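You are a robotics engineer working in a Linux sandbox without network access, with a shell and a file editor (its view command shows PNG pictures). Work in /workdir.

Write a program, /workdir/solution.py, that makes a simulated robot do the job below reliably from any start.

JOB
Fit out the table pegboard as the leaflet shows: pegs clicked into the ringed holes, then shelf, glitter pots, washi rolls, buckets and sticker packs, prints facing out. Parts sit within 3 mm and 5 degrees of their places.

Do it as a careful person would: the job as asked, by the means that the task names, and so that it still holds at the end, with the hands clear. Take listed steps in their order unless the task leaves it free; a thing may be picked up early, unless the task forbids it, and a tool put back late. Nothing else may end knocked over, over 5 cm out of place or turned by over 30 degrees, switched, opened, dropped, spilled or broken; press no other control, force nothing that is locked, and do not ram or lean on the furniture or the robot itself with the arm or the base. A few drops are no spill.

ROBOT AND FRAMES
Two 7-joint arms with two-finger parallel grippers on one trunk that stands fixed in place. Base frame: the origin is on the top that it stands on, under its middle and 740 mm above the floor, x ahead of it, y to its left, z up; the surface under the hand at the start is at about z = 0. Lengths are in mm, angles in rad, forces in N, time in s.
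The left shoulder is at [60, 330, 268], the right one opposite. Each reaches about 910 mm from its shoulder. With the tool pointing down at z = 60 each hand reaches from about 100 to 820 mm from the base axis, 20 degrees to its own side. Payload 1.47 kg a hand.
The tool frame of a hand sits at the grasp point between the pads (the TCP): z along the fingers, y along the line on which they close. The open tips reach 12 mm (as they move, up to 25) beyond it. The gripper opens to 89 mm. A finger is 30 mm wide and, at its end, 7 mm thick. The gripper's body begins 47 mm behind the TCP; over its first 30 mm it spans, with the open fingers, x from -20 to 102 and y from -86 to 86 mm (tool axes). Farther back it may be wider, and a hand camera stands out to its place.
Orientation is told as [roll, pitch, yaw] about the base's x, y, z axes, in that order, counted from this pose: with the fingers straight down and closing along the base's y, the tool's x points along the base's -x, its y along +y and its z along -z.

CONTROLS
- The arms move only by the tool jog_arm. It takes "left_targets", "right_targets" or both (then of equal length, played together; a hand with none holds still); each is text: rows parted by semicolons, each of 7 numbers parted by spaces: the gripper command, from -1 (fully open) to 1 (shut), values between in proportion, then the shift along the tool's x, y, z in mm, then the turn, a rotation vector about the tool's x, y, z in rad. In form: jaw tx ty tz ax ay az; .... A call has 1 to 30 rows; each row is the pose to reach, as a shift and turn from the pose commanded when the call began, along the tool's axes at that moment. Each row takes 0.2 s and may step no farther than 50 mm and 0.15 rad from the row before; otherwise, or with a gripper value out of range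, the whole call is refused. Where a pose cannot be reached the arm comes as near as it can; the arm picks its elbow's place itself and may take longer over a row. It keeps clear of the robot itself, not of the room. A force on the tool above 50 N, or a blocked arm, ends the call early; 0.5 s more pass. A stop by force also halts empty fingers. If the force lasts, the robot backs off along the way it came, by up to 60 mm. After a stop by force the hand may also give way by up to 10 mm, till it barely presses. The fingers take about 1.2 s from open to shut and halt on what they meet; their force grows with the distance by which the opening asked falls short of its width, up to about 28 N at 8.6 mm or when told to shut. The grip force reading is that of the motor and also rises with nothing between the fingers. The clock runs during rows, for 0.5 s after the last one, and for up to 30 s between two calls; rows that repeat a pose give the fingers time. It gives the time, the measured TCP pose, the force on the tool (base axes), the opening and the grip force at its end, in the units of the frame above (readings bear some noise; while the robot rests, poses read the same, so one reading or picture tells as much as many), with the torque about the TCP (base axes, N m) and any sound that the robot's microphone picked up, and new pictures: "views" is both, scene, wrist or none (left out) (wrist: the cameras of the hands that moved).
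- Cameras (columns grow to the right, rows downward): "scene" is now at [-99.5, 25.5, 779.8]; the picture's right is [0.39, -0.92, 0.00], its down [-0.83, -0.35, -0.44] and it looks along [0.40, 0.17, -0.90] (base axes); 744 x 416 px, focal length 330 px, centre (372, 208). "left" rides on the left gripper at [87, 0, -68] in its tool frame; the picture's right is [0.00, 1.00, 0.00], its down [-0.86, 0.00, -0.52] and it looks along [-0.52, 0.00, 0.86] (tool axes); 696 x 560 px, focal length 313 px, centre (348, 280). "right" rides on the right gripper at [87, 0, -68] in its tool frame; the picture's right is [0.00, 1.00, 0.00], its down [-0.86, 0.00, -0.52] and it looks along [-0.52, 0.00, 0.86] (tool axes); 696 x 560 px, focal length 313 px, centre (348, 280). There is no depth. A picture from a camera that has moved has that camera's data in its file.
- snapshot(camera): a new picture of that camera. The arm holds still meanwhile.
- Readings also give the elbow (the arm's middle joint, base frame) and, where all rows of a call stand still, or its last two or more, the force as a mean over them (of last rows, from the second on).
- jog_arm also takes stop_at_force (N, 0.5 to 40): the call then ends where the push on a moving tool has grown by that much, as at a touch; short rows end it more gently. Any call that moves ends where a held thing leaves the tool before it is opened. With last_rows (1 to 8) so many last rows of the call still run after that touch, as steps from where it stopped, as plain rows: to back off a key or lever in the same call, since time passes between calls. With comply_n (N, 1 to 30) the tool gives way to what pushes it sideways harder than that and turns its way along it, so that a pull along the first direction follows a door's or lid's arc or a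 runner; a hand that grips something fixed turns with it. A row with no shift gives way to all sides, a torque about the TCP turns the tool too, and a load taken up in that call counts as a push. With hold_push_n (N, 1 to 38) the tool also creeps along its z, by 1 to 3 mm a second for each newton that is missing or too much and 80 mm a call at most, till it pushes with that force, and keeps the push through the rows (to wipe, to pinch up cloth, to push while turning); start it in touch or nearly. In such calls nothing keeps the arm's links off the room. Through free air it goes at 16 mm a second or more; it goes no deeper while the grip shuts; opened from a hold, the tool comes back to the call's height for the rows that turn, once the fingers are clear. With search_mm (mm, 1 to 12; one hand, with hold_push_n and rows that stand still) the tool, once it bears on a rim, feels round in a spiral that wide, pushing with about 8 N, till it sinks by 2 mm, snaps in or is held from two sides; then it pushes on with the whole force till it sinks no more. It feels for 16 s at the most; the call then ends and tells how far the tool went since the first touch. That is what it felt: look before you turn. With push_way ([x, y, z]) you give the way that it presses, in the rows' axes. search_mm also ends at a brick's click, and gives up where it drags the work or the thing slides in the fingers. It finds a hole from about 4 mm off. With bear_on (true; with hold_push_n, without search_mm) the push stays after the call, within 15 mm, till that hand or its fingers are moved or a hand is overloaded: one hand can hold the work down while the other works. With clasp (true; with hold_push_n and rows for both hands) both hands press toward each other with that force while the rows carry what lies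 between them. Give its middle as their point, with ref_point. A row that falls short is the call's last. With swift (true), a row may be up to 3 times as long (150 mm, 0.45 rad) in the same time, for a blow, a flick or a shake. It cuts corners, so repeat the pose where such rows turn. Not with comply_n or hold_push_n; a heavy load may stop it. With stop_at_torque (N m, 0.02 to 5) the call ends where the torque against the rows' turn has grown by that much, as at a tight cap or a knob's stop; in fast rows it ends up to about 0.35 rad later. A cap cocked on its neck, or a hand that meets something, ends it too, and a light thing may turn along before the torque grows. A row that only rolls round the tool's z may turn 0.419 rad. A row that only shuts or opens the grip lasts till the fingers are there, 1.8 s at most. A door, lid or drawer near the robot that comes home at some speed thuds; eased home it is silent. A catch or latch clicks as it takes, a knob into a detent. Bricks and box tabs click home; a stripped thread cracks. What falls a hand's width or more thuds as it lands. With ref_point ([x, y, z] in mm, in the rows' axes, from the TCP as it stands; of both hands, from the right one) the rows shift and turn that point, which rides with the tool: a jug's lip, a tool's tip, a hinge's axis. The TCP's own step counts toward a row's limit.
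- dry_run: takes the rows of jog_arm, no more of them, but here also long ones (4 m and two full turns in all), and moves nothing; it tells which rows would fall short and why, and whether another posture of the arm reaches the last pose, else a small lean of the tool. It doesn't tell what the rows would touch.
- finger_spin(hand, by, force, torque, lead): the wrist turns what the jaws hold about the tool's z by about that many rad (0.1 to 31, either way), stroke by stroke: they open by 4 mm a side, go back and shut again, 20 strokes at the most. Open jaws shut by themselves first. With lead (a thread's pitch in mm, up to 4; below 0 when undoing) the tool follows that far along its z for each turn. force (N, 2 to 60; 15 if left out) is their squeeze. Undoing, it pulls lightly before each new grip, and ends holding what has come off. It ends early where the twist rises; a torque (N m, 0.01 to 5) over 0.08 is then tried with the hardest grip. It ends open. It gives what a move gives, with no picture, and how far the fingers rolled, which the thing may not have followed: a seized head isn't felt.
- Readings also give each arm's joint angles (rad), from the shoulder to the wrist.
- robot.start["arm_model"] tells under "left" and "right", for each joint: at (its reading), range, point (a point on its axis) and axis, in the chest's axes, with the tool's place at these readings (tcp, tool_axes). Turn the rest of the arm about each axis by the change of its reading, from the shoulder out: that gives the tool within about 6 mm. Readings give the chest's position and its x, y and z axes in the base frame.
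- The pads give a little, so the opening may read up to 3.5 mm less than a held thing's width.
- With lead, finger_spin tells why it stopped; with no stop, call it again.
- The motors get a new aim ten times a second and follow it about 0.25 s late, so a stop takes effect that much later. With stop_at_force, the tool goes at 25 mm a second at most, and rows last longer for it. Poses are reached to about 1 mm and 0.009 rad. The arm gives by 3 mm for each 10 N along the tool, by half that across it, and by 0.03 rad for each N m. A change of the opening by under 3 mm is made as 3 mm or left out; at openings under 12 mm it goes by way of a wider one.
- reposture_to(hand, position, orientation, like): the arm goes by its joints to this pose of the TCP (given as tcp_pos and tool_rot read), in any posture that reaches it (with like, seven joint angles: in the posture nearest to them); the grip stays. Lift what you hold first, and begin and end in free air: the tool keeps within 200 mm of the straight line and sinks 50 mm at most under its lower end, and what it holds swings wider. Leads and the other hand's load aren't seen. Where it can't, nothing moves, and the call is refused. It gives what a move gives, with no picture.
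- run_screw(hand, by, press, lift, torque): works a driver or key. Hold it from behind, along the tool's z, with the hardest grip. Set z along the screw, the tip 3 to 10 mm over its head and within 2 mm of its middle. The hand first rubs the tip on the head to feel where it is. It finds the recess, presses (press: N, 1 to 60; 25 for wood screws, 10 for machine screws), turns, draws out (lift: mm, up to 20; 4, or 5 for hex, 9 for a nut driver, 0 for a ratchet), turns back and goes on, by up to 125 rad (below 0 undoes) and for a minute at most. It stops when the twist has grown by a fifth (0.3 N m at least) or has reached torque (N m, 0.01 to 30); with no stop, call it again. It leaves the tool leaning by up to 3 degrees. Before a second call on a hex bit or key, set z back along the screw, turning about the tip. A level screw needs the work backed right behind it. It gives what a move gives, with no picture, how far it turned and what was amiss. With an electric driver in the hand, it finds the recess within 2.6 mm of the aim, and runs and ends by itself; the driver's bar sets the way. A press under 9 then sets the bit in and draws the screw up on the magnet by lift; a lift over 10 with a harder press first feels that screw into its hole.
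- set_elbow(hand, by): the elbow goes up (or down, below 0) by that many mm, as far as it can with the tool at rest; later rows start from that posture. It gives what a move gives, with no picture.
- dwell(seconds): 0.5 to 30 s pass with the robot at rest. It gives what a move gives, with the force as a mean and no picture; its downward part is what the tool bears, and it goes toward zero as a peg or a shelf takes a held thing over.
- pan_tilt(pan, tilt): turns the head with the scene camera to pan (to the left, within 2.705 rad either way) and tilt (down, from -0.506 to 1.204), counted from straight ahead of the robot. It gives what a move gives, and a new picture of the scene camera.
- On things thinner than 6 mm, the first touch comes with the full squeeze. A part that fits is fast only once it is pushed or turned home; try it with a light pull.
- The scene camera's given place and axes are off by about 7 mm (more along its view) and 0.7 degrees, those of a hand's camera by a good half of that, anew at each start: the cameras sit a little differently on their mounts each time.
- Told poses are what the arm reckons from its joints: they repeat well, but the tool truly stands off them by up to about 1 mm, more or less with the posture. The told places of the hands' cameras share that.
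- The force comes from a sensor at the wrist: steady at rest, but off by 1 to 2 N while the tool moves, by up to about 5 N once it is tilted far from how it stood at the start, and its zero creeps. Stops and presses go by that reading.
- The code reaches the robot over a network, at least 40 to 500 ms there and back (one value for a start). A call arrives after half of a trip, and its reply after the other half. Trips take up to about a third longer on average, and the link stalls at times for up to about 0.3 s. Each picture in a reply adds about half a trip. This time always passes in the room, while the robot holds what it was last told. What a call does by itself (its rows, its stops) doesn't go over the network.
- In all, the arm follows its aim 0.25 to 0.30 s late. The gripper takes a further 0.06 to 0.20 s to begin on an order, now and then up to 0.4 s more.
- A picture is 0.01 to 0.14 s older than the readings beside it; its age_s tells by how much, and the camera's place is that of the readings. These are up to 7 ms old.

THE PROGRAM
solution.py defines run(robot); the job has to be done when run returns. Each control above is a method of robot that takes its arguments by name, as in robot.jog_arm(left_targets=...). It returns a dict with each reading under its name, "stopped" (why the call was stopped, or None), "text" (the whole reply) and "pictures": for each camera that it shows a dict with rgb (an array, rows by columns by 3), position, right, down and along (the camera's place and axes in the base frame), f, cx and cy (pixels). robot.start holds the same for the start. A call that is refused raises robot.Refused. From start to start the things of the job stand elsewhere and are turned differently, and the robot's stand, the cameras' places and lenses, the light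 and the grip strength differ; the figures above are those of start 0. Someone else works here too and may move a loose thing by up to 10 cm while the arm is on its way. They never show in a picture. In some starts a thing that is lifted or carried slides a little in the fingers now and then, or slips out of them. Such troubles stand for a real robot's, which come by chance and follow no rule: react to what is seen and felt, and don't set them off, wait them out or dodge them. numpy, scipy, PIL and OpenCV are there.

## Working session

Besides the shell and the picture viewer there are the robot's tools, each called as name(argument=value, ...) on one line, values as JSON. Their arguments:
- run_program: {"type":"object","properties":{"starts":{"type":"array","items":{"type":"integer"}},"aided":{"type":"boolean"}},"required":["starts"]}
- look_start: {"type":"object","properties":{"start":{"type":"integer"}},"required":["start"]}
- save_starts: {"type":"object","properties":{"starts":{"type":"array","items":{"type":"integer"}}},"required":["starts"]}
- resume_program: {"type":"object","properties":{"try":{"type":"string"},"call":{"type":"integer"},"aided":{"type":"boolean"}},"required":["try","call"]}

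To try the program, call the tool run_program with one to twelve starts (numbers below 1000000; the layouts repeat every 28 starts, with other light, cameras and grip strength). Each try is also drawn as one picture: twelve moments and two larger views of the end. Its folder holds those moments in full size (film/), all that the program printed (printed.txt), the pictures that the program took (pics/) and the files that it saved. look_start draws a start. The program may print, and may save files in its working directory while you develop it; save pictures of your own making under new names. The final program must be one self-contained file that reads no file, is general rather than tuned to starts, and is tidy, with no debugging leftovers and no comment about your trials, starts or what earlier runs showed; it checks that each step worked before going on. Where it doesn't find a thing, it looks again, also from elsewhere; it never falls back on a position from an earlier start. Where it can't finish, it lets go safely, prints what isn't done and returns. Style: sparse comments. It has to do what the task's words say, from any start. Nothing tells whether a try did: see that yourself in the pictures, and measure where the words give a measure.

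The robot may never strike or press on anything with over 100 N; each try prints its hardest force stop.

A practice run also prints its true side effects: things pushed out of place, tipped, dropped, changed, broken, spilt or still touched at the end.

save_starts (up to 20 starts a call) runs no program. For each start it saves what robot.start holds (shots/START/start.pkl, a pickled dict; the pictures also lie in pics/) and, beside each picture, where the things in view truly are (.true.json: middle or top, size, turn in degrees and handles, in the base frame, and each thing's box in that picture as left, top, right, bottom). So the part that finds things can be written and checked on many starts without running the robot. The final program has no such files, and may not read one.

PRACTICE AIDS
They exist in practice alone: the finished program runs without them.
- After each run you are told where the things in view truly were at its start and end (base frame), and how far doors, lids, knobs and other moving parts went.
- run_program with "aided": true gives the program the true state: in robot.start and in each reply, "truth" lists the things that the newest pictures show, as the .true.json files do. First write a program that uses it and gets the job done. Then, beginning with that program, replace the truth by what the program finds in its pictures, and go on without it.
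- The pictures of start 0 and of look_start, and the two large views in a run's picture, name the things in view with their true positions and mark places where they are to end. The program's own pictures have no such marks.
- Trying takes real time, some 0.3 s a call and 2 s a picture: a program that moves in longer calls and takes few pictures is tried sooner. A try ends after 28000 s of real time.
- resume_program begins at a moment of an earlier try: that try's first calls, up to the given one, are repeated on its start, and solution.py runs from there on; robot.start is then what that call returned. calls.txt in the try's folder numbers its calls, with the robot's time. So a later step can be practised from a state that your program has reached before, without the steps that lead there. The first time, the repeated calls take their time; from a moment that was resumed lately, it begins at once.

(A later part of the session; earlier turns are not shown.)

```bash
cd /workdir && cat parts/50_sight.py parts/60_eyes.py
```

```text
# ---------------------------------------------------------------- seeing

# hue and its tolerance in degrees, saturation range, brightness range (white is 1)
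COLOURS = {
    "white": (0, 360, 0.0, 0.25, 0.5, 9), "dark": (0, 360, 0.0, 1.1, 0.0, 0.5), "yellow": (48, 14, 0.5, 1.1, 0.4, 9),
    "teal": (165, 30, 0.3, 1.1, 0.07, 9), "wood": (32, 8, 0.28, 0.82, 0.16, 9), "core": (0, 360, 0.0, 0.38, 0.4, 9),
    "gold": (37, 11, 0.76, 1.1, 0.14, 9), "pink": (340, 16, 0.3, 1.1, 0.14, 9), "blue": (220, 18, 0.5, 1.1, 0.1, 9),
    "black": (0, 360, 0.0, 1.1, 0.0, 0.22), "red": (3, 13, 0.5, 1.1, 0.09, 9), "vivid": (0, 360, 0.5, 1.1, 0.2, 9),
}
CELL = 4


def within(value, low, high, soft):
    return np.clip(np.minimum(value - low, high - value) / soft + 1, 0, 1)


def sample(image, uv):
    flat = (uv.reshape(-1, 2) - 0.5).astype(np.float32)
    flat = np.vstack([flat, np.zeros((-len(flat) % 1024 + 1024, 2), np.float32)]).reshape(-1, 1024, 2)
    values = cv2.remap(image, flat, None, cv2.INTER_LINEAR, borderMode=cv2.BORDER_REPLICATE)
    return values.reshape((-1,) + image.shape[2:])[:uv.size // 2].reshape(uv.shape[:-1] + image.shape[2:])


class View:
    """One picture with the pose of its camera, and what of it the robot hides."""

    def __init__(self, picture, camera, mount, white, body):
        self.camera = camera
        self.told = frame(picture["position"], picture["along"], np.array(picture["right"], float))
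        self.pose = self.told @ mount
        self.f, self.centre = picture["f"], np.array([picture["cx"], picture["cy"]], float)
        self.rgb = np.asarray(picture["rgb"])[..., :3]
        self.size = np.array(self.rgb.shape[1::-1])
        smooth = cv2.GaussianBlur(self.rgb.astype(np.float32), (0, 0), 0.7)
        self.slopes = [cv2.Sobel(smooth, cv2.CV_32F, i, 1 - i, ksize=3, scale=0.125) for i in (1, 0)]
        self.level = cv2.GaussianBlur(smooth.max(2), (0, 0), 2.0) + 30
        gx, gy = (g / self.level[..., None] for g in self.slopes)
        xx, xy, yy = (cv2.GaussianBlur((a * b).sum(2), (0, 0), 0.8) for a, b in ((gx, gx), (gx, gy), (gy, gy)))
        self.grain = np.dstack([xx - yy, 2 * xy]) / (xx + yy + 0.03 ** 2)[..., None]
        self.balance(white)
        self.body_depth = self.depth_of(placed(inv(self.pose), body))
        if camera in HANDS:
            self.body_depth[int(0.89 * len(self.body_depth)):] = 0

    def balance(self, white=None):
        smooth = cv2.GaussianBlur(self.rgb.astype(np.float32), (0, 0), 0.8)
        if white is None:
            least = smooth.min(2)
            white = np.median(smooth[(least > np.percentile(least, 75)) & (least <= np.percentile(least, 92))], 0)
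        self.hsv = cv2.cvtColor(smooth / np.float32(white), cv2.COLOR_RGB2HSV)
        contrast = self.level / cv2.blur(self.level, (41, 41))
        self.tints = {"dim": within(contrast, 0, 0.9, 0.12), "light": within(contrast, 1.05, 9, 0.12)}

    def depth_of(self, balls):
        u, v = np.meshgrid(*(np.arange(CELL / 2, n + CELL, CELL) for n in self.size))
        rays = unit(np.dstack([(u - self.centre[0]) / self.f, (v - self.centre[1]) / self.f, np.ones_like(u)])).astype(np.float32)
        balls = balls[(balls[:, 2] > -balls[:, 3] / 2) & (norm(balls[:, :3], axis=1) > balls[:, 3] + 22)].astype(np.float32)
        along = rays @ balls[:, :3].T
        hit = ((balls[:, :3] ** 2).sum(1) - along ** 2 < (balls[:, 3] + 1.5) ** 2) & (along > 0)
        return np.where(hit, along - 25, 1e4).min(2, initial=1e4)

    def tint(self, name):
        if name not in self.tints:
            hue, spread, pale, deep, dim, bright = COLOURS[name]
            h, s, v = np.moveaxis(self.hsv, 2, 0)
            self.tints[name] = (within(wrap(h - hue, 360), -spread, spread, 8) * within(s, pale, deep, 0.1)
                                * within(np.sqrt(v), np.sqrt(dim), np.sqrt(bright), 0.1)).astype(np.float32)
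        return self.tints[name]

    def pixels(self, points):
        return self.centre + self.f * points[..., :2] / np.maximum(points[..., 2:], 1)

    def shows(self, points, uv):
        """Whether points (camera frame) are in the picture and not behind the robot."""
        cell = (np.clip(uv, 0, self.size - 1) / CELL).astype(int)
        inside = (uv > 4).all(-1) & (uv < self.size - 4).all(-1) & (points[..., 2] > 20)
        return inside & (norm(points, axis=-1) < self.body_depth[cell[..., 1], cell[..., 0]])

    def sees(self, points):
        points = apply(inv(self.pose), points)
        return self.shows(points, self.pixels(points))

    def covered(self, points, solids):
        """Whether solids lie between points (base frame) and the camera."""
        if not solids or not len(points):
            return np.zeros(len(points), bool)
        to_eye = self.pose[:3, 3] - points
        along = np.minimum(np.r_[np.arange(6, 120, 5), np.arange(120, 330, 14)], norm(to_eye, axis=1)[:, None] - 25)
        rays = points[:, None] + unit(to_eye)[:, None] * along[..., None]
        return clearance(np.dstack([rays, 0 * along]), solids) < 0

    def trace(self, shape, T):
        """The outline of a shape at poses T (camera frame): its points, pixels, normals and what is in sight."""
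        local, tangents, facing = shape.outline(-np.einsum("nji,nj->ni", T[:, :3, :3], T[:, :3, 3]))
        points = apply(T, local)
        uv = self.pixels(points)
        way = unit(self.pixels(points + tangents @ np.swapaxes(T[:, :3, :3], 1, 2)) - uv)
        return local, points, uv, way[..., ::-1] * (1, -1), facing & self.shows(points, uv)

    def outline_match(self, shape, poses, solids=()):
        _, points, uv, normal, seen = self.trace(shape, inv(self.pose) @ poses)
        if solids:
            seen &= ~self.covered(apply(self.pose, points[0]), solids)
        grain = sample(self.grain, uv)
        match = grain[..., 0] * (normal[..., 0] ** 2 - normal[..., 1] ** 2) + 2 * grain[..., 1] * normal.prod(-1)
        return np.array([(np.maximum(match, 0) ** 2 * seen).mean(1), seen.mean(1)])

    def colour_match(self, shape, colour, poses, solids=()):
        """For each of the shape's colours, how much of it is right and how much is in sight."""
        T, sums = inv(self.pose) @ poses, []
        for label, rows in shape.patches.items():
            name, points = label.split()[0], apply(T, rows[:, :3])
            uv = self.pixels(points)
            seen = self.shows(points, uv) & (np.einsum("nij,pj,npi->np", T[:, :3, :3], rows[:, 3:], unit(points), optimize=True) < -0.25)
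            if solids:
                seen &= ~self.covered(apply(self.pose, points[0]), solids)
            match = sample(self.tint(colour if name in ("own", "other") else name), uv)
            sums.append([((1 - match if name == "other" else match) * seen).mean(1), seen.mean(1)])
        return np.array(sums)

    def edge_offsets(self, uv, normal, reach):
        """How far along each normal the likeliest edge lies (pixels), and how clear it is."""
        steps = np.linspace(-1, 1, 21)
        way = normal[..., ::-1] * (1, -1)
        at = uv[:, None, None] + (normal * reach[:, None])[:, None, None] * steps[:, None, None] + way[:, None, None] * [[-1.3], [0], [1.3]]
        slope = sum(sample(g, at).mean(2) * normal[:, i, None, None] for i, g in enumerate(self.slopes))
        slope = norm(slope, axis=2)
        strength = slope / sample(self.level, uv)[:, None]
        strength = strength / (strength + 0.03)
        peaks = (slope[:, 1:-1] >= slope[:, :-2]) & (slope[:, 1:-1] > slope[:, 2:])
        merit = peaks * strength[:, 1:-1] ** 2 * np.exp(-steps[1:-1] ** 2)
        n, k = np.arange(len(uv)), merit.argmax(1) + 1
        before, top, after = slope[n, k - 1], slope[n, k], slope[n, k + 1]
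        fraction = np.clip(0.5 * (before - after) / (before - 2 * top + after - 1e-9), -0.5, 0.5)
        return (steps[k] + fraction * 0.1) * reach, strength[n, k] ** 2 * peaks.any(1)


def nudge(x):
    return shift(x[:3]) @ turn(x[3:])


def adjust(sights, sigma, reaches, solids=(), start=0.0):
    """Values x, spread by sigma about zero, that lay outlines on edges. A sight is (view, shape, x -> pose in the camera)."""
    sigma = np.array(sigma, float)
    x, hidden = start / sigma, {}
    for reach in reaches:
        rows = []
        for n, (view, shape, place) in enumerate(sights):
            T = place(x * sigma)
            local, points, uv, normal, seen = (v[0] for v in view.trace(shape, T[None]))
            if n not in hidden:
                hidden[n] = view.covered(apply(view.pose, points), solids)
            local, points, uv, normal = (v[seen & ~hidden[n]] for v in (local, points, uv, normal))
            if len(uv) < 4:
                continue
            span = np.maximum(reach * view.f / points[:, 2], 2.0)
            offset, clear = view.edge_offsets(uv, normal, span)
            slopes = [((view.pixels(apply(place((x + d) * sigma), local)) - uv) * normal).sum(1) * 100 for d in np.eye(len(x)) / 100]
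            rows.append(np.column_stack([offset, clear * min(1, 120 / len(uv)), span, *slopes]))
        if not rows:
            break
        rows = np.vstack(rows)
        offset, clear, span, J = *rows[:, :3].T, rows[:, 3:]
        step = 0 * x
        for scale in (0.6, 0.4, 0.3, 0.25):
            weight = clear / (1 + ((offset - J @ step) / (scale * span)) ** 2) ** 2
            step = np.linalg.solve(J.T * weight @ J + np.eye(len(x)), J.T * weight @ offset - x)
        x = x + step
    return x * sigma


def fit(shape, pose, views, sigma, axes=np.eye(4), reaches=(5, 3, 1.5, 0.8, 0.8), solids=(), start=None):
    """The pose near the given one that suits the views best; sigma is its spread along and about the given axes."""
    pivot = shift(pose[:3, 3] - axes[:3, 3]) @ axes

    def changed(x):
        return pivot @ nudge(x) @ inv(pivot) @ pose

    sights = [(view, shape, lambda x, view=view: inv(view.pose) @ changed(x)) for view in views]
    first = np.eye(4) if start is None else inv(pivot) @ start @ inv(pose) @ pivot
    return changed(adjust(sights, sigma, reaches, solids, np.r_[first[:3, 3], rotvec_of(first)]))


def colour_scores(shape, colour, poses, views, solids=()):
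    right, seen = np.swapaxes(sum(view.colour_match(shape, colour, poses, solids) for view in views), 0, 1)
    return (right + 0.01) / (seen + 0.03)


def outline_score(shape, poses, views, solids=()):
    right, seen = sum(view.outline_match(shape, poses, solids) for view in views)
    return right / (seen + 0.04)


def likeness(shape, colour, poses, views, outline=True, solids=()):
    """How well a thing at each pose explains the views, by its colours and its outline: 0 to 1."""
    scores = []
    for some in np.array_split(poses, len(poses) // 4000 + 1):
        score = colour_scores(shape, colour, some, views, solids).prod(0) ** (1 / len(shape.patches))
        scores.append(np.sqrt(score * outline_score(shape, some, views, solids)) if outline else score)
    return np.concatenate(scores)


def swivelled(shape, pose, views, solids, span=30):
    """The pose, for a bucket with its turn read from the handle."""
    if shape is not BUCKET:
        return pose
    poses = pose @ np.array([turn(Z * a * DEG) for a in range(-span, span + 1)])
    pose = poses[outline_score(HANDLE, poses, views, solids).argmax()]
    return fit(BUCKET, pose, views, (1, 1, 1, 0.01, 0.01, 0.04), pose, (1.2, 0.8, 0.8), solids)


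def jitter(poses, sigma, copies, random, axes=np.eye(4)):
    poses = np.repeat(poses, copies, 0)
    noise = random.normal(0, 1, (len(poses), 6)) * sigma
    noise[::copies] = 0
    poses[:, :3, 3] += noise[:, :3] @ axes[:3, :3].T
    poses[:, :3, :3] = Rotation.from_rotvec(noise[:, 3:] @ axes[:3, :3].T).as_matrix() @ poses[:, :3, :3]
    return poses


def locate(shape, colour, seeds, views, sigma, solids=(), count=1):
    """The likeliest poses near any of the seeds, as (likeness, pose), best first."""
    random, sigma = np.random.default_rng(0), np.array(sigma, float)
    poses = seeds[np.argsort(-likeness(shape, colour, seeds, views, False))[:900]]
    for keep, scale in ((150, 0.6), (60, 0.3), (200, 0)):
        poses = poses[np.argsort(-likeness(shape, colour, poses, views))[:keep]]
        if scale:
            poses = jitter(poses, sigma * scale, 6, random)
    found = []
    while len(poses) and len(found) < count:
        pose = fit(shape, poses[0], views, sigma, reaches=(3, 2, 1.2, 0.8, 0.8), solids=solids)
        found.append((likeness(shape, colour, pose[None], views, True, solids)[0], pose))
        apart = norm(apply(poses, shape.edges[::7, :3]).mean(1) - apply(poses[0], shape.edges[::7, :3]).mean(0), axis=1)
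        poses = poses[apart > 8]
    return sorted(found, key=lambda f: -f[0])


def relocate(shape, colour, pose, views, sigma, axes=np.eye(4), solids=(), count=900):
    """(likeness, pose) of a thing that is thought to be at pose, give or take sigma."""
    seeds = jitter(pose[None], np.array(sigma), count, np.random.default_rng(0), axes)
    starts = seeds[np.argsort(-likeness(shape, colour, seeds, views))[:4]]
    poses = np.array([fit(shape, pose, views, sigma, axes, reaches, solids, start)
                      for start, reaches in [(pose, (4, 2.5, 1.5, 0.8, 0.8))] + [(T, (2, 1.2, 0.8, 0.8)) for T in starts]])
    scores = [likeness(shape, colour, T[None], views, True, solids)[0] for T in poses]
    return max(scores), swivelled(shape, poses[np.argmax(scores)], views, solids)


def retrace(kind, colour, pose, views, spreads, axes, solids):
    """The pose of a thing that may have moved by any of the spreads; the farther, the better the views must bear it out."""
    random, poses = np.random.default_rng(0), []
    for sigma in spreads:
        seeds = jitter(pose[None], sigma, 1200, random, axes)
        for start in (pose, *seeds[np.argsort(-likeness(kind, colour, seeds, views))[:3]]):
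            poses.append(kind.aligned(fit(kind, pose, views, sigma, axes, (2, 1.2, 0.8, 0.8), solids, start), pose))

    def merit(T):
        colours = 0.3 + 0.7 * colour_scores(kind, colour, T[None], views, solids).mean()
        distance, angle = gap(T, pose)
        return np.sqrt(colours * outline_score(kind, T[None], views, solids)[0]) - 0.015 * np.log1p((distance ** 2 + (angle / DEG) ** 2) / 2.25)

    best = max(poses, key=merit)
    return swivelled(kind, best, views, solids, 12) if merit(best) > 0.38 else pose


def spread_over(xs, ys, zs, yaws, rest=np.eye(4)):
    grid = np.array(list(itertools.product(xs, ys, zs)), float).reshape(-1, 3)
    poses = np.tile(np.array([turn(Z * yaw) @ rest for yaw in yaws]), (len(grid), 1, 1))
    poses[:, :3, 3] += np.repeat(grid, len(yaws), 0)
    return poses



# ---------------------------------------------------------------- looking

SIGHT_TILT = turn(-X * 12 * DEG)
BOARD_SPREAD = np.array([8, 8, 4, 0.002, 0.002, 0.05])


def towards(azimuth, elevation):
    return heading(azimuth * DEG) * np.cos(elevation * DEG) + Z * np.sin(elevation * DEG)


class Eyes:
    """Takes pictures, and knows the board and how the hands' cameras truly sit."""

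    def __init__(self, rig):
        self.rig = rig
        self.mount = dict.fromkeys(("scene", *HANDS), np.eye(4))
        self.white = dict.fromkeys(("scene", *HANDS))
        self.told = {}
        for hand in HANDS:
            picture = rig.now["pictures"][hand]
            self.told[hand] = inv(rig.tool(hand)) @ frame(picture["position"], picture["along"], np.array(picture["right"], float))
        self.board, self.sightings = None, []

    def view(self, camera, picture=None):
        if picture is None:
            self.rig.come_to_rest()
            picture = self.rig.call("snapshot", camera=camera)["pictures"][camera]
        body = np.vstack([self.rig.body(hand, balls=hand_balls(self.rig.opening(hand))) for hand in HANDS])
        return View(picture, camera, self.mount[camera], self.white[camera], body)

    def aim(self, hand, target, eyes, costs=0.0, rolls=range(0, 360, 45)):
        """The easiest move that shows the target to the hand's camera from one of the given places."""
        paths, prices = [], []
        for eye, cost in zip(eyes, np.zeros(len(eyes)) + costs):
            upright = frame(eye, target - eye, np.cross(target - eye, Z + 0.01 * X))
            for roll in rolls:
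                paths.append([upright @ turn(Z * roll * DEG) @ SIGHT_TILT @ inv(self.told[hand])])
                prices.append(cost)
        return self.rig.choose(hand, paths, self.rig.tool_balls(hand), 25, costs=np.array(prices))

    def look(self, move):
        if move is None:
            raise Trouble("no place to look from")
        self.rig.travel(move.hand, move.first, move.path[0])
        return self.view(move.hand)

    def look_from(self, target, elevations, distance=340.0, azimuths=range(0, 360, 45), hands=None):
        """A picture of a spot, by the hand that is nearer to it; the first elevation is the best."""
        options = list(itertools.product(azimuths, elevations))
        eyes = [target + towards(a, e) * distance for a, e in options]
        for hand in hands or sorted(HANDS, key=lambda h: norm(SHOULDER[h] - target) - 120 * self.rig.parked(OTHER[h])):
            try:
                self.rig.make_way(hand)
                return self.look(self.aim(hand, target, eyes, [abs(elevations[0] - e) / 20 for _, e in options]))
            except Trouble:
                continue
        return None

    def look_beside(self, hand):
        """A second picture from a short way to the side, for depth."""
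        rig, tool = self.rig, self.rig.tool(hand)
        sides = sorted((1, -1), key=lambda s: s * tool[0, 1])
        for side, (aside, up) in itertools.product(sides, ((80, 0), (80, 35), (55, 0), (55, 50))):
            T = shift(up * Z) @ tool @ shift(side * aside * Y)
            if rig.hand_room(line([tool, T])[2:], rig.tool_balls(hand)).min() > 10 and rig.can_follow(hand, [T]):
                rig.jog(hand, [T])
                view = self.view(hand)
                rig.jog(hand, [tool])
                return view
        return None

    def look_across(self, hand, points, hiders):
        """A picture, by the other hand, of points that lie at this hand's fingers."""
        rig, target = self.rig, points.mean(0)
        ways = np.array([towards(a, e) for a in range(116, 245, 16) for e in (12, 26, 40, 54, 68)])
        rays = columns((points[:, None] + ways[:, None, None] * np.r_[8:60:7, 60:230:20][:, None]).reshape(-1, 3), 0)
        rays = rays.reshape(len(ways), len(points), -1, 4)
        body = rig.body(hand, balls=hand_balls(rig.opening(hand)))
        hidden = np.array([np.minimum(ball_gap(some, body) - 3, clearance(some, hiders)) < 0 for some in rays]).mean(1)
        costs = 5 * hidden + 5 * np.maximum(0.65 - abs(ways @ rig.tool(hand)[:3, 1]), 0)
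        options = [(way, cost, d) for way, cost in zip(ways, costs) if cost < costs.min() + 3 for d in (230, 320, 430)]
        try:
            return self.look(self.aim(OTHER[hand], target, [target + way * d for way, _, d in options], [c + d / 120 for _, c, d in options]))
        except Trouble:
            return None

    def put_board(self, pose):
        self.board = pose
        self.rig.over_table = apply(pose, OVER_TABLE)
        self.rig.solids["board"] = BOARD.at(pose)
        self.rig.solids["surroundings"] = [(pose @ T, half, False) for T, half, _ in (BACK_WALL, LEAFLET, CLOTHES)]

    def find_board(self):
        seeds = spread_over(np.arange(440, 700, 8), np.arange(-400, 600, 8), [LOWEST_ROW], np.array([-8, 0, 8]) * DEG)
        picture = self.rig.now["pictures"]["scene"]
        for pan in (0.0, 0.4, -0.4, None):
            likely, pose = locate(BOARD_AFAR, "yellow", seeds, [self.view("scene", picture)], BOARD_SPREAD)[0]
            if likely > 0.4:
                pose[2, 3] = LOWEST_ROW
                return self.put_board(pose)
            if pan is None:
                raise Trouble("the pegboard was not found")
            picture = self.rig.call("pan_tilt", pan=pan, tilt=1.0)["pictures"]["scene"]

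    def sight(self, view, guess=None, hiders=()):
        """Where a hand's view shows the board. Each good sighting betters the board's pose and the cameras' mounts."""
        guess = self.board if guess is None else guess
        holes = apply(guess, HOLES)
        seen = view.sees(holes) & (unit(holes - view.pose[:3, 3]) @ guess[:3, 0] > 0.25) & ~view.covered(holes, hiders)
        if seen.sum() < 5:
            return None
        pose = fit(BOARD, guess, [view], (3, 3, 3, 0.01, 0.01, 0.01), guess, (3, 2, 1.2, 0.8, 0.8), hiders)
        if likeness(BOARD, None, pose[None], [view], True, hiders)[0] < 0.45:
            return None
        in_camera = inv(view.pose) @ pose
        focus = np.average(HOLES[seen], 0, norm(holes[seen] - view.pose[:3, 3], axis=1) ** -4)
        self.sightings.append((view.camera, view.told, in_camera, focus))
        self.calibrate()
        view.pose = view.told @ self.mount[view.camera]
        return view.pose @ in_camera

    def anchor(self, view, hiders):
        """Sets a view right by the board that it shows; returns what takes true poses to those that its arm tells."""
        board = self.sight(view, hiders=hiders)
        error = np.eye(4) if board is None else board @ inv(self.board)
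        view.pose = inv(error) @ view.pose
        return error

    def calibrate(self):
        start = shift((*self.board[:2, 3], LOWEST_ROW))
        sigma = np.r_[200, 200, 0.3, 0.0005, 0.0005, 0.1, np.tile([2.5, 2.5, 3.5, 0.005, 0.005, 0.005], 2)]

        def unpack(x):
            board, left, right = map(nudge, (x * sigma).reshape(3, 6))
            return start @ board, {"left": left, "right": right}

        def misses(x):
            board, mount = unpack(x)
            errors = np.array([inv(board) @ told @ mount[hand] @ in_camera for hand, told, in_camera, _ in self.sightings])
            shifts = [apply(error, focus) - focus for error, (*_, focus) in zip(errors, self.sightings)]
            return np.r_[np.ravel(shifts) / 0.6, rotvec_of(errors).ravel() / 0.002, x]

        board, mount = unpack(least_squares(misses, np.zeros(18), loss="soft_l1", f_scale=2, x_scale="jac", ftol=1e-4).x)
        self.put_board(board)
        self.mount.update(mount)

    def study_board(self, hand):
        """Looks at the board from unlike poses, and takes white from its stripes."""
        target = apply(self.board, hole(3, 1.4))
        target[1] += np.clip(SHOULDER[hand][1] - target[1], -90, 90)
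        shades = []
        for azimuth, elevation, rolls in ((215, 25, (-70, -90)), (180, 40, (0, 180)), (145, 25, (70, 90)), (180, 25, (0, 45, -45)), (180, 55, (0, 180))):
            options = list(itertools.product((0, 15, -15, 30, -30, 50, -50), (0, 15, 30), (260, 330, 420)))
            eyes = [target + towards(azimuth + a, elevation + e) * d for a, e, d in options]
            costs = [abs(a) / 15 + e / 20 + (d - 260) / 100 for a, e, d in options]
            try:
                view = self.look(self.aim(hand, target, eyes, costs, rolls))
            except Trouble:
                continue
            seeds = self.board @ spread_over(np.arange(-28, 29, 4), np.arange(-168, 169, 4), (-5, 0, 5), [0])
            pose = self.sight(view, locate(BOARD, None, seeds, [view], (4, 4, 4, 0.01, 0.01, 0.02))[0][1])
            if pose is not None:
                spots = apply(pose, BOARD.patches["white"][:, :3])
                shades.append(sample(view.rgb, view.pixels(apply(inv(view.pose), spots[view.sees(spots)]))))
            if len(shades) == 3:
                break
        if not shades:
            raise Trouble(f"the {hand} camera does not see the pegboard")
        self.white[hand] = np.median(np.vstack(shades), 0)
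```

```bash
cd /workdir && cat parts/70_stock.py parts/80_plan.py
```

```text
# ---------------------------------------------------------------- what lies where

class Thing:
    """Something on the table. A part has a place: its pose on the board, or on the shelf for a pot."""

    def __init__(self, name, kind, colour=None, place=None, needs=()):
        self.name, self.kind, self.colour, self.place, self.needs = name, kind, colour, place, needs
        self.pose = self.last_seen = self.socket = None
        self.fallen = self.hung = self.done = False
        self.misses = self.mends = self.searches = self.troubles = 0
        self.doubted = []
        self.trouble = "what it rests on is not in place"

    def may_pass(self):
        """Whether it goes from hand to hand rather than by way of the table."""
        return self.kind in (PEG, SHELF, PACK) or self.fallen


def leaflet():
    """The parts, step by step."""
    def on(column, row, out, up, pose):
        return shift(hole(column, row) + (-out, 0, up)) @ pose

    across = turn(-Z * np.pi / 2)
    pegs = {ring: Thing(f"peg {n + 1}", PEG, "wood", on(*ring, PEG_OUT - 42.5, 0, OUT_OF_BOARD)) for n, ring in enumerate(RINGED)}
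    shelf = Thing("shelf", SHELF, "wood", on(1, 2, 32, 9.5, across), [pegs[0, 2], pegs[2, 2]])
    pots = [Thing(f"{colour} pot", POT, colour, shift((x, 0, 24.5)), [shelf]) for colour, x in (("gold", -60), ("pink", 0), ("blue", 60))]
    rolls = [Thing(f"{colour} roll", ROLL, colour, on(n, 0, 32.5, -8.8, OUT_OF_BOARD), [pegs[n, 0]])
             for n, colour in enumerate(("black", "pink", "teal"))]
    buckets = [Thing(f"{colour} bucket", BUCKET, colour, on(n, 1, 44.3, -39, across), [pegs[n, 1]]) for colour, n in (("teal", 4), ("red", 6))]
    packs = [Thing(f"{name} pack", PACK, colour, on(n, 3, 29.7, -35.5, across), [pegs[n, 3]])
             for name, colour, n in (("star", "black", 4), ("dot", "white", 6))]
    return [*pegs.values(), shelf, *pots, *rolls, *buckets, *packs]


PEG_OUT, BLOCK_SURE, IN_SIGHT = 66.6, 0.5, 0.45
RESTING = np.array([4, 4, 0.3, 0.006, 0.006, 0.1])
LEANING = np.array([4, 4, 2.5, 0.04, 0.04, 0.1])
FALLEN = np.array([4, 4, 3, 0.08, 0.08, 0.1])


class Stock:
    """Finds the things on the table and keeps the model of the room up to date."""

    def __init__(self, rig, eyes):
        self.rig, self.eyes = rig, eyes
        self.trays = self.peg_tray, self.rack_tray = Thing("peg tray", PEG_TRAY), Thing("rack tray", RACK_TRAY)
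        self.parts = leaflet()
        self.shelf = self.of(SHELF)[0]
        for peg, socket in zip(self.of(PEG), SOCKETS):
            peg.socket = socket

    def of(self, kind):
        return [part for part in self.parts if part.kind is kind]

    def in_block(self):
        return [part for part in self.parts if part.socket is not None]

    def goal(self, part):
        return (self.shelf.pose if part.kind is POT else self.eyes.board) @ part.place

    def note(self, thing, pose):
        """Records where a thing is; None for one that is in the hand or lost."""
        thing.pose = pose
        thing.last_seen = thing.last_seen if pose is None else pose[:3, 3]
        self.rig.solids[thing.name] = [] if pose is None else thing.kind.at(pose)
        self.rig.solids["floors"] = [TABLE] + [box(t.pose, (*TRAY_INSIDE * 2, TRAY_FLOOR * 2)) for t in self.trays if t.pose is not None]
        if thing is self.peg_tray:
            for peg in self.in_block():
                self.note(peg, None if pose is None else pose @ peg.socket)

    def doubt(self, thing):
        """What was taken for a fallen thing may be something else; each try at it counts against it."""
        if thing.fallen:
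            thing.doubted.append(thing.pose[:3, 3])
            self.note(thing, None)

    def floor(self, points):
        height = np.zeros(len(points))
        for tray in self.trays:
            if tray.pose is not None:
                height[(abs(apply(inv(tray.pose), points)[:, :2]) < TRAY_INSIDE).all(1)] = TRAY_FLOOR
        if self.peg_tray.pose is not None:
            height[(abs(apply(inv(self.peg_tray.pose @ BLOCK), points)[:, :2]) < 60).all(1)] = BLOCK_TOP
        return height

    def hiders(self, *things):
        return self.rig.room(("floors", "surroundings", "unknown", "board", *(thing.name for thing in (*things, *self.trays))))

    def spots(self, spacing, around=None, radius=None):
        """A grid over the top in front of the board, off the robot and the fixed things."""
        points = np.array(list(itertools.product(np.arange(-630, 0, spacing), np.arange(-640, 570, spacing), [-LOWEST_ROW])))
        points = apply(self.eyes.board, points)
        keep = points[:, 0] > -60
        if around is not None:
            keep &= norm(points[:, :2] - around[:2], axis=1) < radius
        fixed = TRUNK[:1] + list(COLUMN.values()) + self.rig.solids["surroundings"]
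        return points[keep & (clearance(columns(points + 20 * Z, 0)[:, None], fixed) > 0)]

    def seeds(self, thing, around=None, radius=None):
        """The poses in which a thing may rest."""
        kind, special = thing.kind, []
        if kind is PACK and self.rack_tray.pose is not None:
            leans = [turn(Z * yaw) @ turn(-X * 7 * DEG) @ shift(47.5 * Z) for yaw in (0, np.pi)]
            special = [self.rack_tray.pose @ RACK @ shift((x, y, 0)) @ T for x in range(-80, 81, 4) for y in (-3, 0, 3) for T in leans]
        if kind is PEG and self.peg_tray.pose is not None:
            special = [self.peg_tray.pose @ socket for socket in SOCKETS]
        rests = np.reshape(kind.rests + (kind.falls if thing.fallen else []), (-1, 4, 4))
        if kind is POT and self.shelf.hung:
            special = [self.shelf.pose @ shift((x, y, 9)) @ rest for x in range(-90, 91, 6) for y in range(-24, 25, 6) for rest in rests]
        points = self.spots(kind.spacing, around, radius)
        if thing not in self.trays:
            points[:, 2] = self.floor(points)
            points = points[clearance(columns(points + 14 * Z, 0)[:, None], self.hiders(thing)) > 0]
        poses = np.tile(rests, (len(points), 1, 1))
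        poses[:, :3, 3] += np.repeat(points, len(rests), 0)
        return np.vstack([poses, np.reshape(special, (-1, 4, 4))])

    @staticmethod
    def spread(thing):
        return FALLEN if thing.fallen else LEANING if thing.kind in (SHELF, PACK) else RESTING

    def find(self, thing, views, around=None, radius=None):
        """Looks for a thing in the views; notes it and says so where it is found."""
        kind, hiders, spread, seeds = thing.kind, self.hiders(thing), self.spread(thing), self.seeds(thing, around, radius)
        for likely, pose in locate(kind, thing.colour, seeds, views, spread, hiders, 3 + 3 * thing.fallen) if len(seeds) and views else []:
            if kind is BUCKET:
                likely, pose = relocate(kind, thing.colour, swivelled(kind, pose, views, hiders, 90), views, spread / 2, solids=hiders)
            likely -= 0.04 * sum(norm(pose[:3, 3] - position) < 15 for position in thing.doubted) ** 2
            seen = sum(view.outline_match(kind, pose[None], hiders)[1, 0] for view in views)
            if likely > kind.sure and seen > IN_SIGHT and self.has_room(thing, pose):
                self.note(thing, pose)
                return True
        return False

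    def has_room(self, thing, pose):
        if thing in self.trays:
            return True
        holders = [tray.name for tray in self.trays if abs(pose[2, 2]) > 0.9]
        solids = self.rig.room(("floors", "surroundings", "unknown", thing.name, *holders))
        return clearance(placed(pose, thing.kind.load * (1, 1, 1, 0)), solids) > 0

    def missing(self):
        things = [*self.trays, self.shelf, *self.of(ROLL), *self.of(BUCKET), *self.of(POT), *self.of(PACK)]
        return [thing for thing in things if thing.pose is None]

    def sweep(self, things, views, looks):
        """Looks over more and more of the table till the things are found."""
        unseen = self.spots(50)
        for look in range(looks + 1):
            things = [thing for thing in things if not self.find(thing, views)]
            if not things or look == looks:
                break
            shown = sum(view.sees(unseen) / np.maximum(norm(unseen - view.pose[:3, 3], axis=1) / 400, 1) ** 4 for view in views)
            need = np.exp(-2 * shown - (norm(apply(inv(self.eyes.board), unseen)[:, :2] + (300, 0), axis=1) / 520) ** 4)
            target = unseen[(np.exp(-(norm(unseen[:, None] - unseen, axis=2) / 110) ** 2) @ need).argmax()]
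            view = self.eyes.look_from(target, (70, 55, 88))
            views = views + [view] if view else views
            unseen = unseen if view else unseen[norm(unseen - target, axis=1) > 120]

    def survey(self):
        rig, eyes = self.rig, self.eyes
        eyes.find_board()
        rig.solids["unknown"] = [box(shift((400, 0, 0)), (900, 3000, 230))]
        views = []
        for hand in ("right", "left"):
            rig.make_way(hand)
            eyes.study_board(hand)
            for out in (190, 400):
                target = apply(eyes.board, (-out, 260 * SIDE[hand], 15 - LOWEST_ROW))
                views += filter(None, [eyes.look_from(target, (88, 75, 62), hands=[hand])])
        for view in views:
            view.pose = view.told @ eyes.mount[view.camera]
        self.sweep(self.missing(), views, 5)
        del rig.solids["unknown"]

    def seek(self, thing):
        """Looks for a lost thing, first near where it was and then all over; checks on the rest in the same views."""
        thing = thing if thing.socket is None else self.peg_tray
        self.note(thing, None)
        if thing.searches > 1:
            raise Trouble("it is not to be found")
        views = []
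        if thing.last_seen is not None:
            if thing.kind is POT and self.shelf.hung and norm(thing.last_seen - self.shelf.pose[:3, 3]) < 130:
                views += filter(None, (self.eyes.look_from(self.shelf.pose[:3, 3], (50, 35), 260, (a - 15, a + 15)) for a in (150, 210)))
            spots = self.spots(20)
            spots = spots[spots[:, 0] < self.eyes.board[0, 3] - 70]
            around = spots[norm(spots - thing.last_seen, axis=1).argmin()]
            for elevations, radius in (((88, 75, 62), 0), ((55, 45, 65), 170), ((42, 55, 70), 330)):
                views += filter(None, [self.eyes.look_from(around, elevations, 300)])
                if radius and self.find(thing, views, around, radius):
                    break
                thing.fallen |= radius > 0 and thing not in self.trays
        self.review(views)
        if thing.pose is None:
            self.sweep([thing], views, 6)
        if thing.pose is None:
            thing.searches += 1
            raise Trouble("it is not to be found")
        if thing.kind is PEG and self.peg_tray.pose is not None:
            thing.socket = next((s for s in SOCKETS if norm((self.peg_tray.pose @ s - thing.pose)[:3, 3]) < 6), None)

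    def review(self, views):
        """Looks afresh for the loose things that the views should show well, but do not."""
        for thing in (*self.trays, *self.parts):
            if thing.pose is None or thing.hung or thing.kind in (PEG, PACK):
                continue
            kind, hiders, points = thing.kind, self.hiders(thing), apply(thing.pose, thing.kind.edges[::2, :3])
            good = [view for view in views if norm(view.pose[:3, 3] - thing.pose[:3, 3]) < 380
                    and (view.sees(points) & ~view.covered(points, hiders)).mean() > 0.8]
            if (good and likeness(kind, thing.colour, thing.pose[None], good, True, hiders)[0] < 0.4
                    and relocate(kind, thing.colour, thing.pose, good, self.spread(thing), solids=hiders)[0] < 0.4):
                self.find(thing, views, thing.pose[:3, 3], 170)

    def confirm_block(self, views):
        sockets = [inv(BLOCK) @ peg.socket for peg in self.in_block()]
        whole = Shape([rectangle(120, 120, BLOCK_TOP, 14)] + [moved(T, PEG.edges[:14]) for T in sockets],
                      {"wood": np.vstack([moved(T, PEG.patches["own"][6:]) for T in sockets])},
                      tubes=[np.c_[apply(T, PEG.tubes[3:, :3]), PEG.tubes[3:, 3:]] for T in sockets])
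        likely, pose = relocate(whole, None, self.peg_tray.pose @ BLOCK, views, (2.5, 2.5, 0.4, 0.004, 0.004, 0.02),
                                solids=self.hiders(*self.in_block()))
        if likely > BLOCK_SURE:
            self.note(self.peg_tray, pose @ inv(BLOCK))
        return likely > BLOCK_SURE

    def confirm(self, part, views):
        """Fits a loose part afresh in close views; False where it is not there."""
        if part.socket is not None:
            return self.confirm_block(views)
        likely, pose = relocate(part.kind, part.colour, part.pose, views, self.spread(part) * 0.6, solids=self.hiders(part))
        if likely > part.kind.sure - 0.1:
            self.note(part, pose)
        return likely > part.kind.sure - 0.1



# ---------------------------------------------------------------- choosing hands and grasps

Plan = namedtuple("Plan", "cost hand grasp move")
Meeting = namedtuple("Meeting", "cost give take grasp")
APPROACH, WITHDRAW, MARGIN = 75.0, 70.0, 0.8
MEETING_POSES = np.array([shift((x, y, 240)) @ spin @ T for x in (300, 370) for y in both(0, 90) for spin in spins(12)
                          for T in (np.eye(4), OVER, ON_SIDE, inv(ON_SIDE), turn(X * np.pi / 2), turn(-X * np.pi / 2))])


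def back(T, distance):
    return T @ shift(-distance * Z)


class Planner:
    """Finds how a part gets from where it is to its place: in one hand, by passing it on, or by setting it down."""

    def __init__(self, rig, stock):
        self.rig, self.stock = rig, stock
        self.failed = []

    def parked(self, hand):
        return self.rig.barred(hand, self.rig.joints(hand) if self.rig.parked(hand) else PARK[hand], hand_balls(FULL_OPEN))

    def costs(self, hand, paths):
        """Paths like those that failed come last."""
        costs = np.zeros(len(paths))
        for failed_hand, T in self.failed:
            alike = (norm(paths[:, :, :3, 3] - T[:3, 3], axis=2) < 15) & ((paths[:, :, :3, :3] * T[:3, :3]).sum((2, 3)) > 2.85)
            costs += 2.0 * alike.any(1) * (failed_hand == hand)
        return costs

    def pick_paths(self, part, grasp, pose=None):
        pose = part.pose if pose is None else pose
        up = pose[:3, 2] if pose[2, 2] > 0.95 else Z
        return np.array([[back(T, APPROACH), T, shift(up * part.kind.lift) @ T] for T in pose @ part.kind.twins @ grasp.pose])

    def place_paths(self, part, grasp):
        board = self.stock.eyes.board[:3, :3]
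        tools = self.stock.goal(part) @ part.kind.lean @ part.kind.twins @ grasp.pose
        return np.array([[shift(board @ offset) @ T for offset in part.kind.entry] + [T, back(T, WITHDRAW)] for T in tools])

    def mend_paths(self, part, grasp):
        """Paths that take hold of a part on the board and raise it, or that press on a peg's end."""
        places = self.place_paths(part, grasp)
        if part.kind is PEG:
            return places[:, :2]
        tools = part.pose @ part.kind.lean @ part.kind.twins @ grasp.pose
        raised = shift(part.kind.entry[-1][2] * Z)
        return np.array([[back(T, APPROACH), T, raised @ T, *place[-3:]] for T, place in zip(tools, places)])

    def move(self, hand, part, grasp, paths, near=None):
        return self.rig.choose(hand, paths, hand_balls(grasp.gape), MARGIN, [part.name], near, self.costs(hand, paths), self.parked(OTHER[hand]))

    def ranked(self, part, paths_of, ways):
        """Of some (cost, hand, grasp), those whose paths may do, the likeliest first."""
        rated = []
        for cost, hand, grasp in ways:
            paths = paths_of(part, grasp)
            guess = self.rig.rate(hand, paths, hand_balls(grasp.gape), MARGIN, [part.name], costs=self.costs(hand, paths))[1].min()
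            rated.append((cost + guess, hand, grasp))
        return sorted((way for way in rated if np.isfinite(way[0])), key=lambda way: way[0])

    def plans(self, part, paths_of, ways, count):
        """So many of them that do, each with its move."""
        plans = (Plan(cost, hand, grasp, self.move(hand, part, grasp, paths_of(part, grasp))) for cost, hand, grasp in self.ranked(part, paths_of, ways))
        return itertools.islice((plan for plan in plans if plan.move), count)

    @staticmethod
    def ways(grasps):
        return [(grasp.cost, hand, grasp) for hand in HANDS for grasp in grasps]

    def placers(self, part):
        return self.ranked(part, self.place_paths, self.ways(part.kind.grasps))

    def placing(self, hand, part, grasp, near=None):
        return self.move(hand, part, grasp, self.place_paths(part, grasp), near)

    def mending(self, part):
        plans = self.plans(part, self.mend_paths, self.ways(PRESSES if part.kind is PEG else part.kind.grasps), 4)
        return min(plans, key=lambda plan: plan.move.cost + plan.grasp.cost, default=None)

    def direct(self, part, pose, placers):
        best = None
        for guess, hand, grasp, pick in self.plans(part, partial(self.pick_paths, pose=pose), placers, 12):
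            if best and guess > best.cost - 0.3:
                break
            place = self.placing(hand, part, grasp, pick.last)
            if place and (best is None or pick.cost + place.cost + grasp.cost < best.cost):
                best = Plan(pick.cost + place.cost + grasp.cost, hand, grasp, pick)
        return best

    def meeting(self, hand, part, grasp, placers):
        """Where and how the other hand can take the part over."""
        rig, taker, pairs = self.rig, OTHER[hand], []

        def swept(T, grasp):
            return [placed(back(T, d), hand_balls(grasp.gape if d else grasp.width)) for d in (0, 0.1, 28, 60)]

        held = swept(grasp.pose, grasp)
        for cost, _, wanted in (way for way in placers if way[1] == taker):
            for T in part.kind.twins @ wanted.pose:
                taking = swept(T, wanted)
                room = min(ball_gap(np.vstack(held), taking[0]), ball_gap(held[0], np.vstack(taking)))
                if room > 4:
                    pairs.append((cost + max(14 - room, 0) / 5, wanted._replace(pose=T)))
        holding = np.vstack([hand_balls(grasp.gape), placed(inv(grasp.pose), part.kind.load)])
        for cost, wanted in sorted(pairs, key=lambda pair: pair[0])[:6]:
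            tools = {hand: MEETING_POSES @ grasp.pose, taker: MEETING_POSES @ wanted.pose}
            awkward = sum(norm(T[:, :3, 3] - 247 * T[:, :3, 2] - SHOULDER[h], axis=1) / 200 + 2 * np.maximum(T[:, 2, 2] + 0.2, 0) for h, T in tools.items())
            easy = np.argsort(awkward + 0.8 * (MEETING_POSES[:, 2, 2] < 0.9))[:60]
            gives = np.array([[T, back(T, WITHDRAW)] for T in tools[hand][easy]])
            takes = np.array([[back(T, APPROACH), T] for T in tools[taker][easy]])
            guess = (rig.rate(hand, gives, holding, 25, [part.name], costs=self.costs(hand, gives))[1]
                     + rig.rate(taker, takes, hand_balls(wanted.gape), 25, [part.name], costs=self.costs(taker, takes))[1])
            for n in np.argsort(guess)[:min(4, np.isfinite(guess).sum())]:
                give = rig.choose(hand, gives[n:n + 1], holding, 25, [part.name], other=self.parked(taker))
                take = give and rig.choose(taker, takes[n:n + 1], hand_balls(wanted.gape), 25, [part.name],
                                           other=rig.barred(hand, give.first, NO_LOAD))
                if take and self.placing(taker, part, wanted, take.last):
                    return Meeting(cost + give.cost + take.cost, give, take, wanted)
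        return None

    def onward(self, part, pose, placers):
        """A pick from which the part goes to its place without being set down."""
        plan = self.direct(part, pose, placers)
        if plan or not part.may_pass():
            return plan
        takers = {hand for _, hand, _ in placers}
        givers = [way for way in self.ways(part.kind.grasps) if OTHER[way[1]] in takers]
        plans = self.plans(part, partial(self.pick_paths, pose=pose), givers, 8)
        return next((plan for plan in plans if self.meeting(plan.hand, part, plan.grasp, placers)), None)

    def staging(self, hand, part, grasp, placers=None):
        """A move that sets the part down on a free spot; with placers, on one from which it can go on."""
        stock, kind = self.stock, part.kind
        spots = stock.spots(30)
        spots = spots[(spots[:, 0] > 150) & (spots[:, 0] < stock.eyes.board[0, 3] - 130)]
        spots[:, 2] = stock.floor(spots)
        poses = np.array([shift(spot) @ rest for spot in spots for rest in kind.stands])
        room = clearance(placed(poses, kind.load), self.rig.room(("floors", part.name)))
        far = np.max([norm(poses[:, :2, 3] - SHOULDER[h][:2], axis=1) for h in HANDS], 0)
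        order = np.argsort(far / 100 + np.maximum(55 - room, 0) / 12 + 1e3 * (room < 14))[:(room >= 14).sum()]
        for _ in range(14):
            if not len(order):
                break
            pose = poses[order[0]]
            put = self.move(hand, part, grasp, self.pick_paths(part, grasp, pose)[:, ::-1])
            if put and (placers is None or self.onward(part, pose, placers)):
                return put
            alike = (norm(poses[order, :3, 3] - pose[:3, 3], axis=1) < 70) & (abs(poses[order, :3, 0] @ pose[:3, 0]) > 0.8)
            order = order[~alike]
        return None

    def fetching(self, part):
        """How to pick the part up."""
        placers = self.placers(part)
        plan = self.onward(part, part.pose, placers)
        if plan or not placers:
            return plan
        plans = self.plans(part, self.pick_paths, self.ways(part.kind.grasps), 5)
        return next((plan for plan in plans if self.staging(plan.hand, part, plan.grasp, placers)), None)
```

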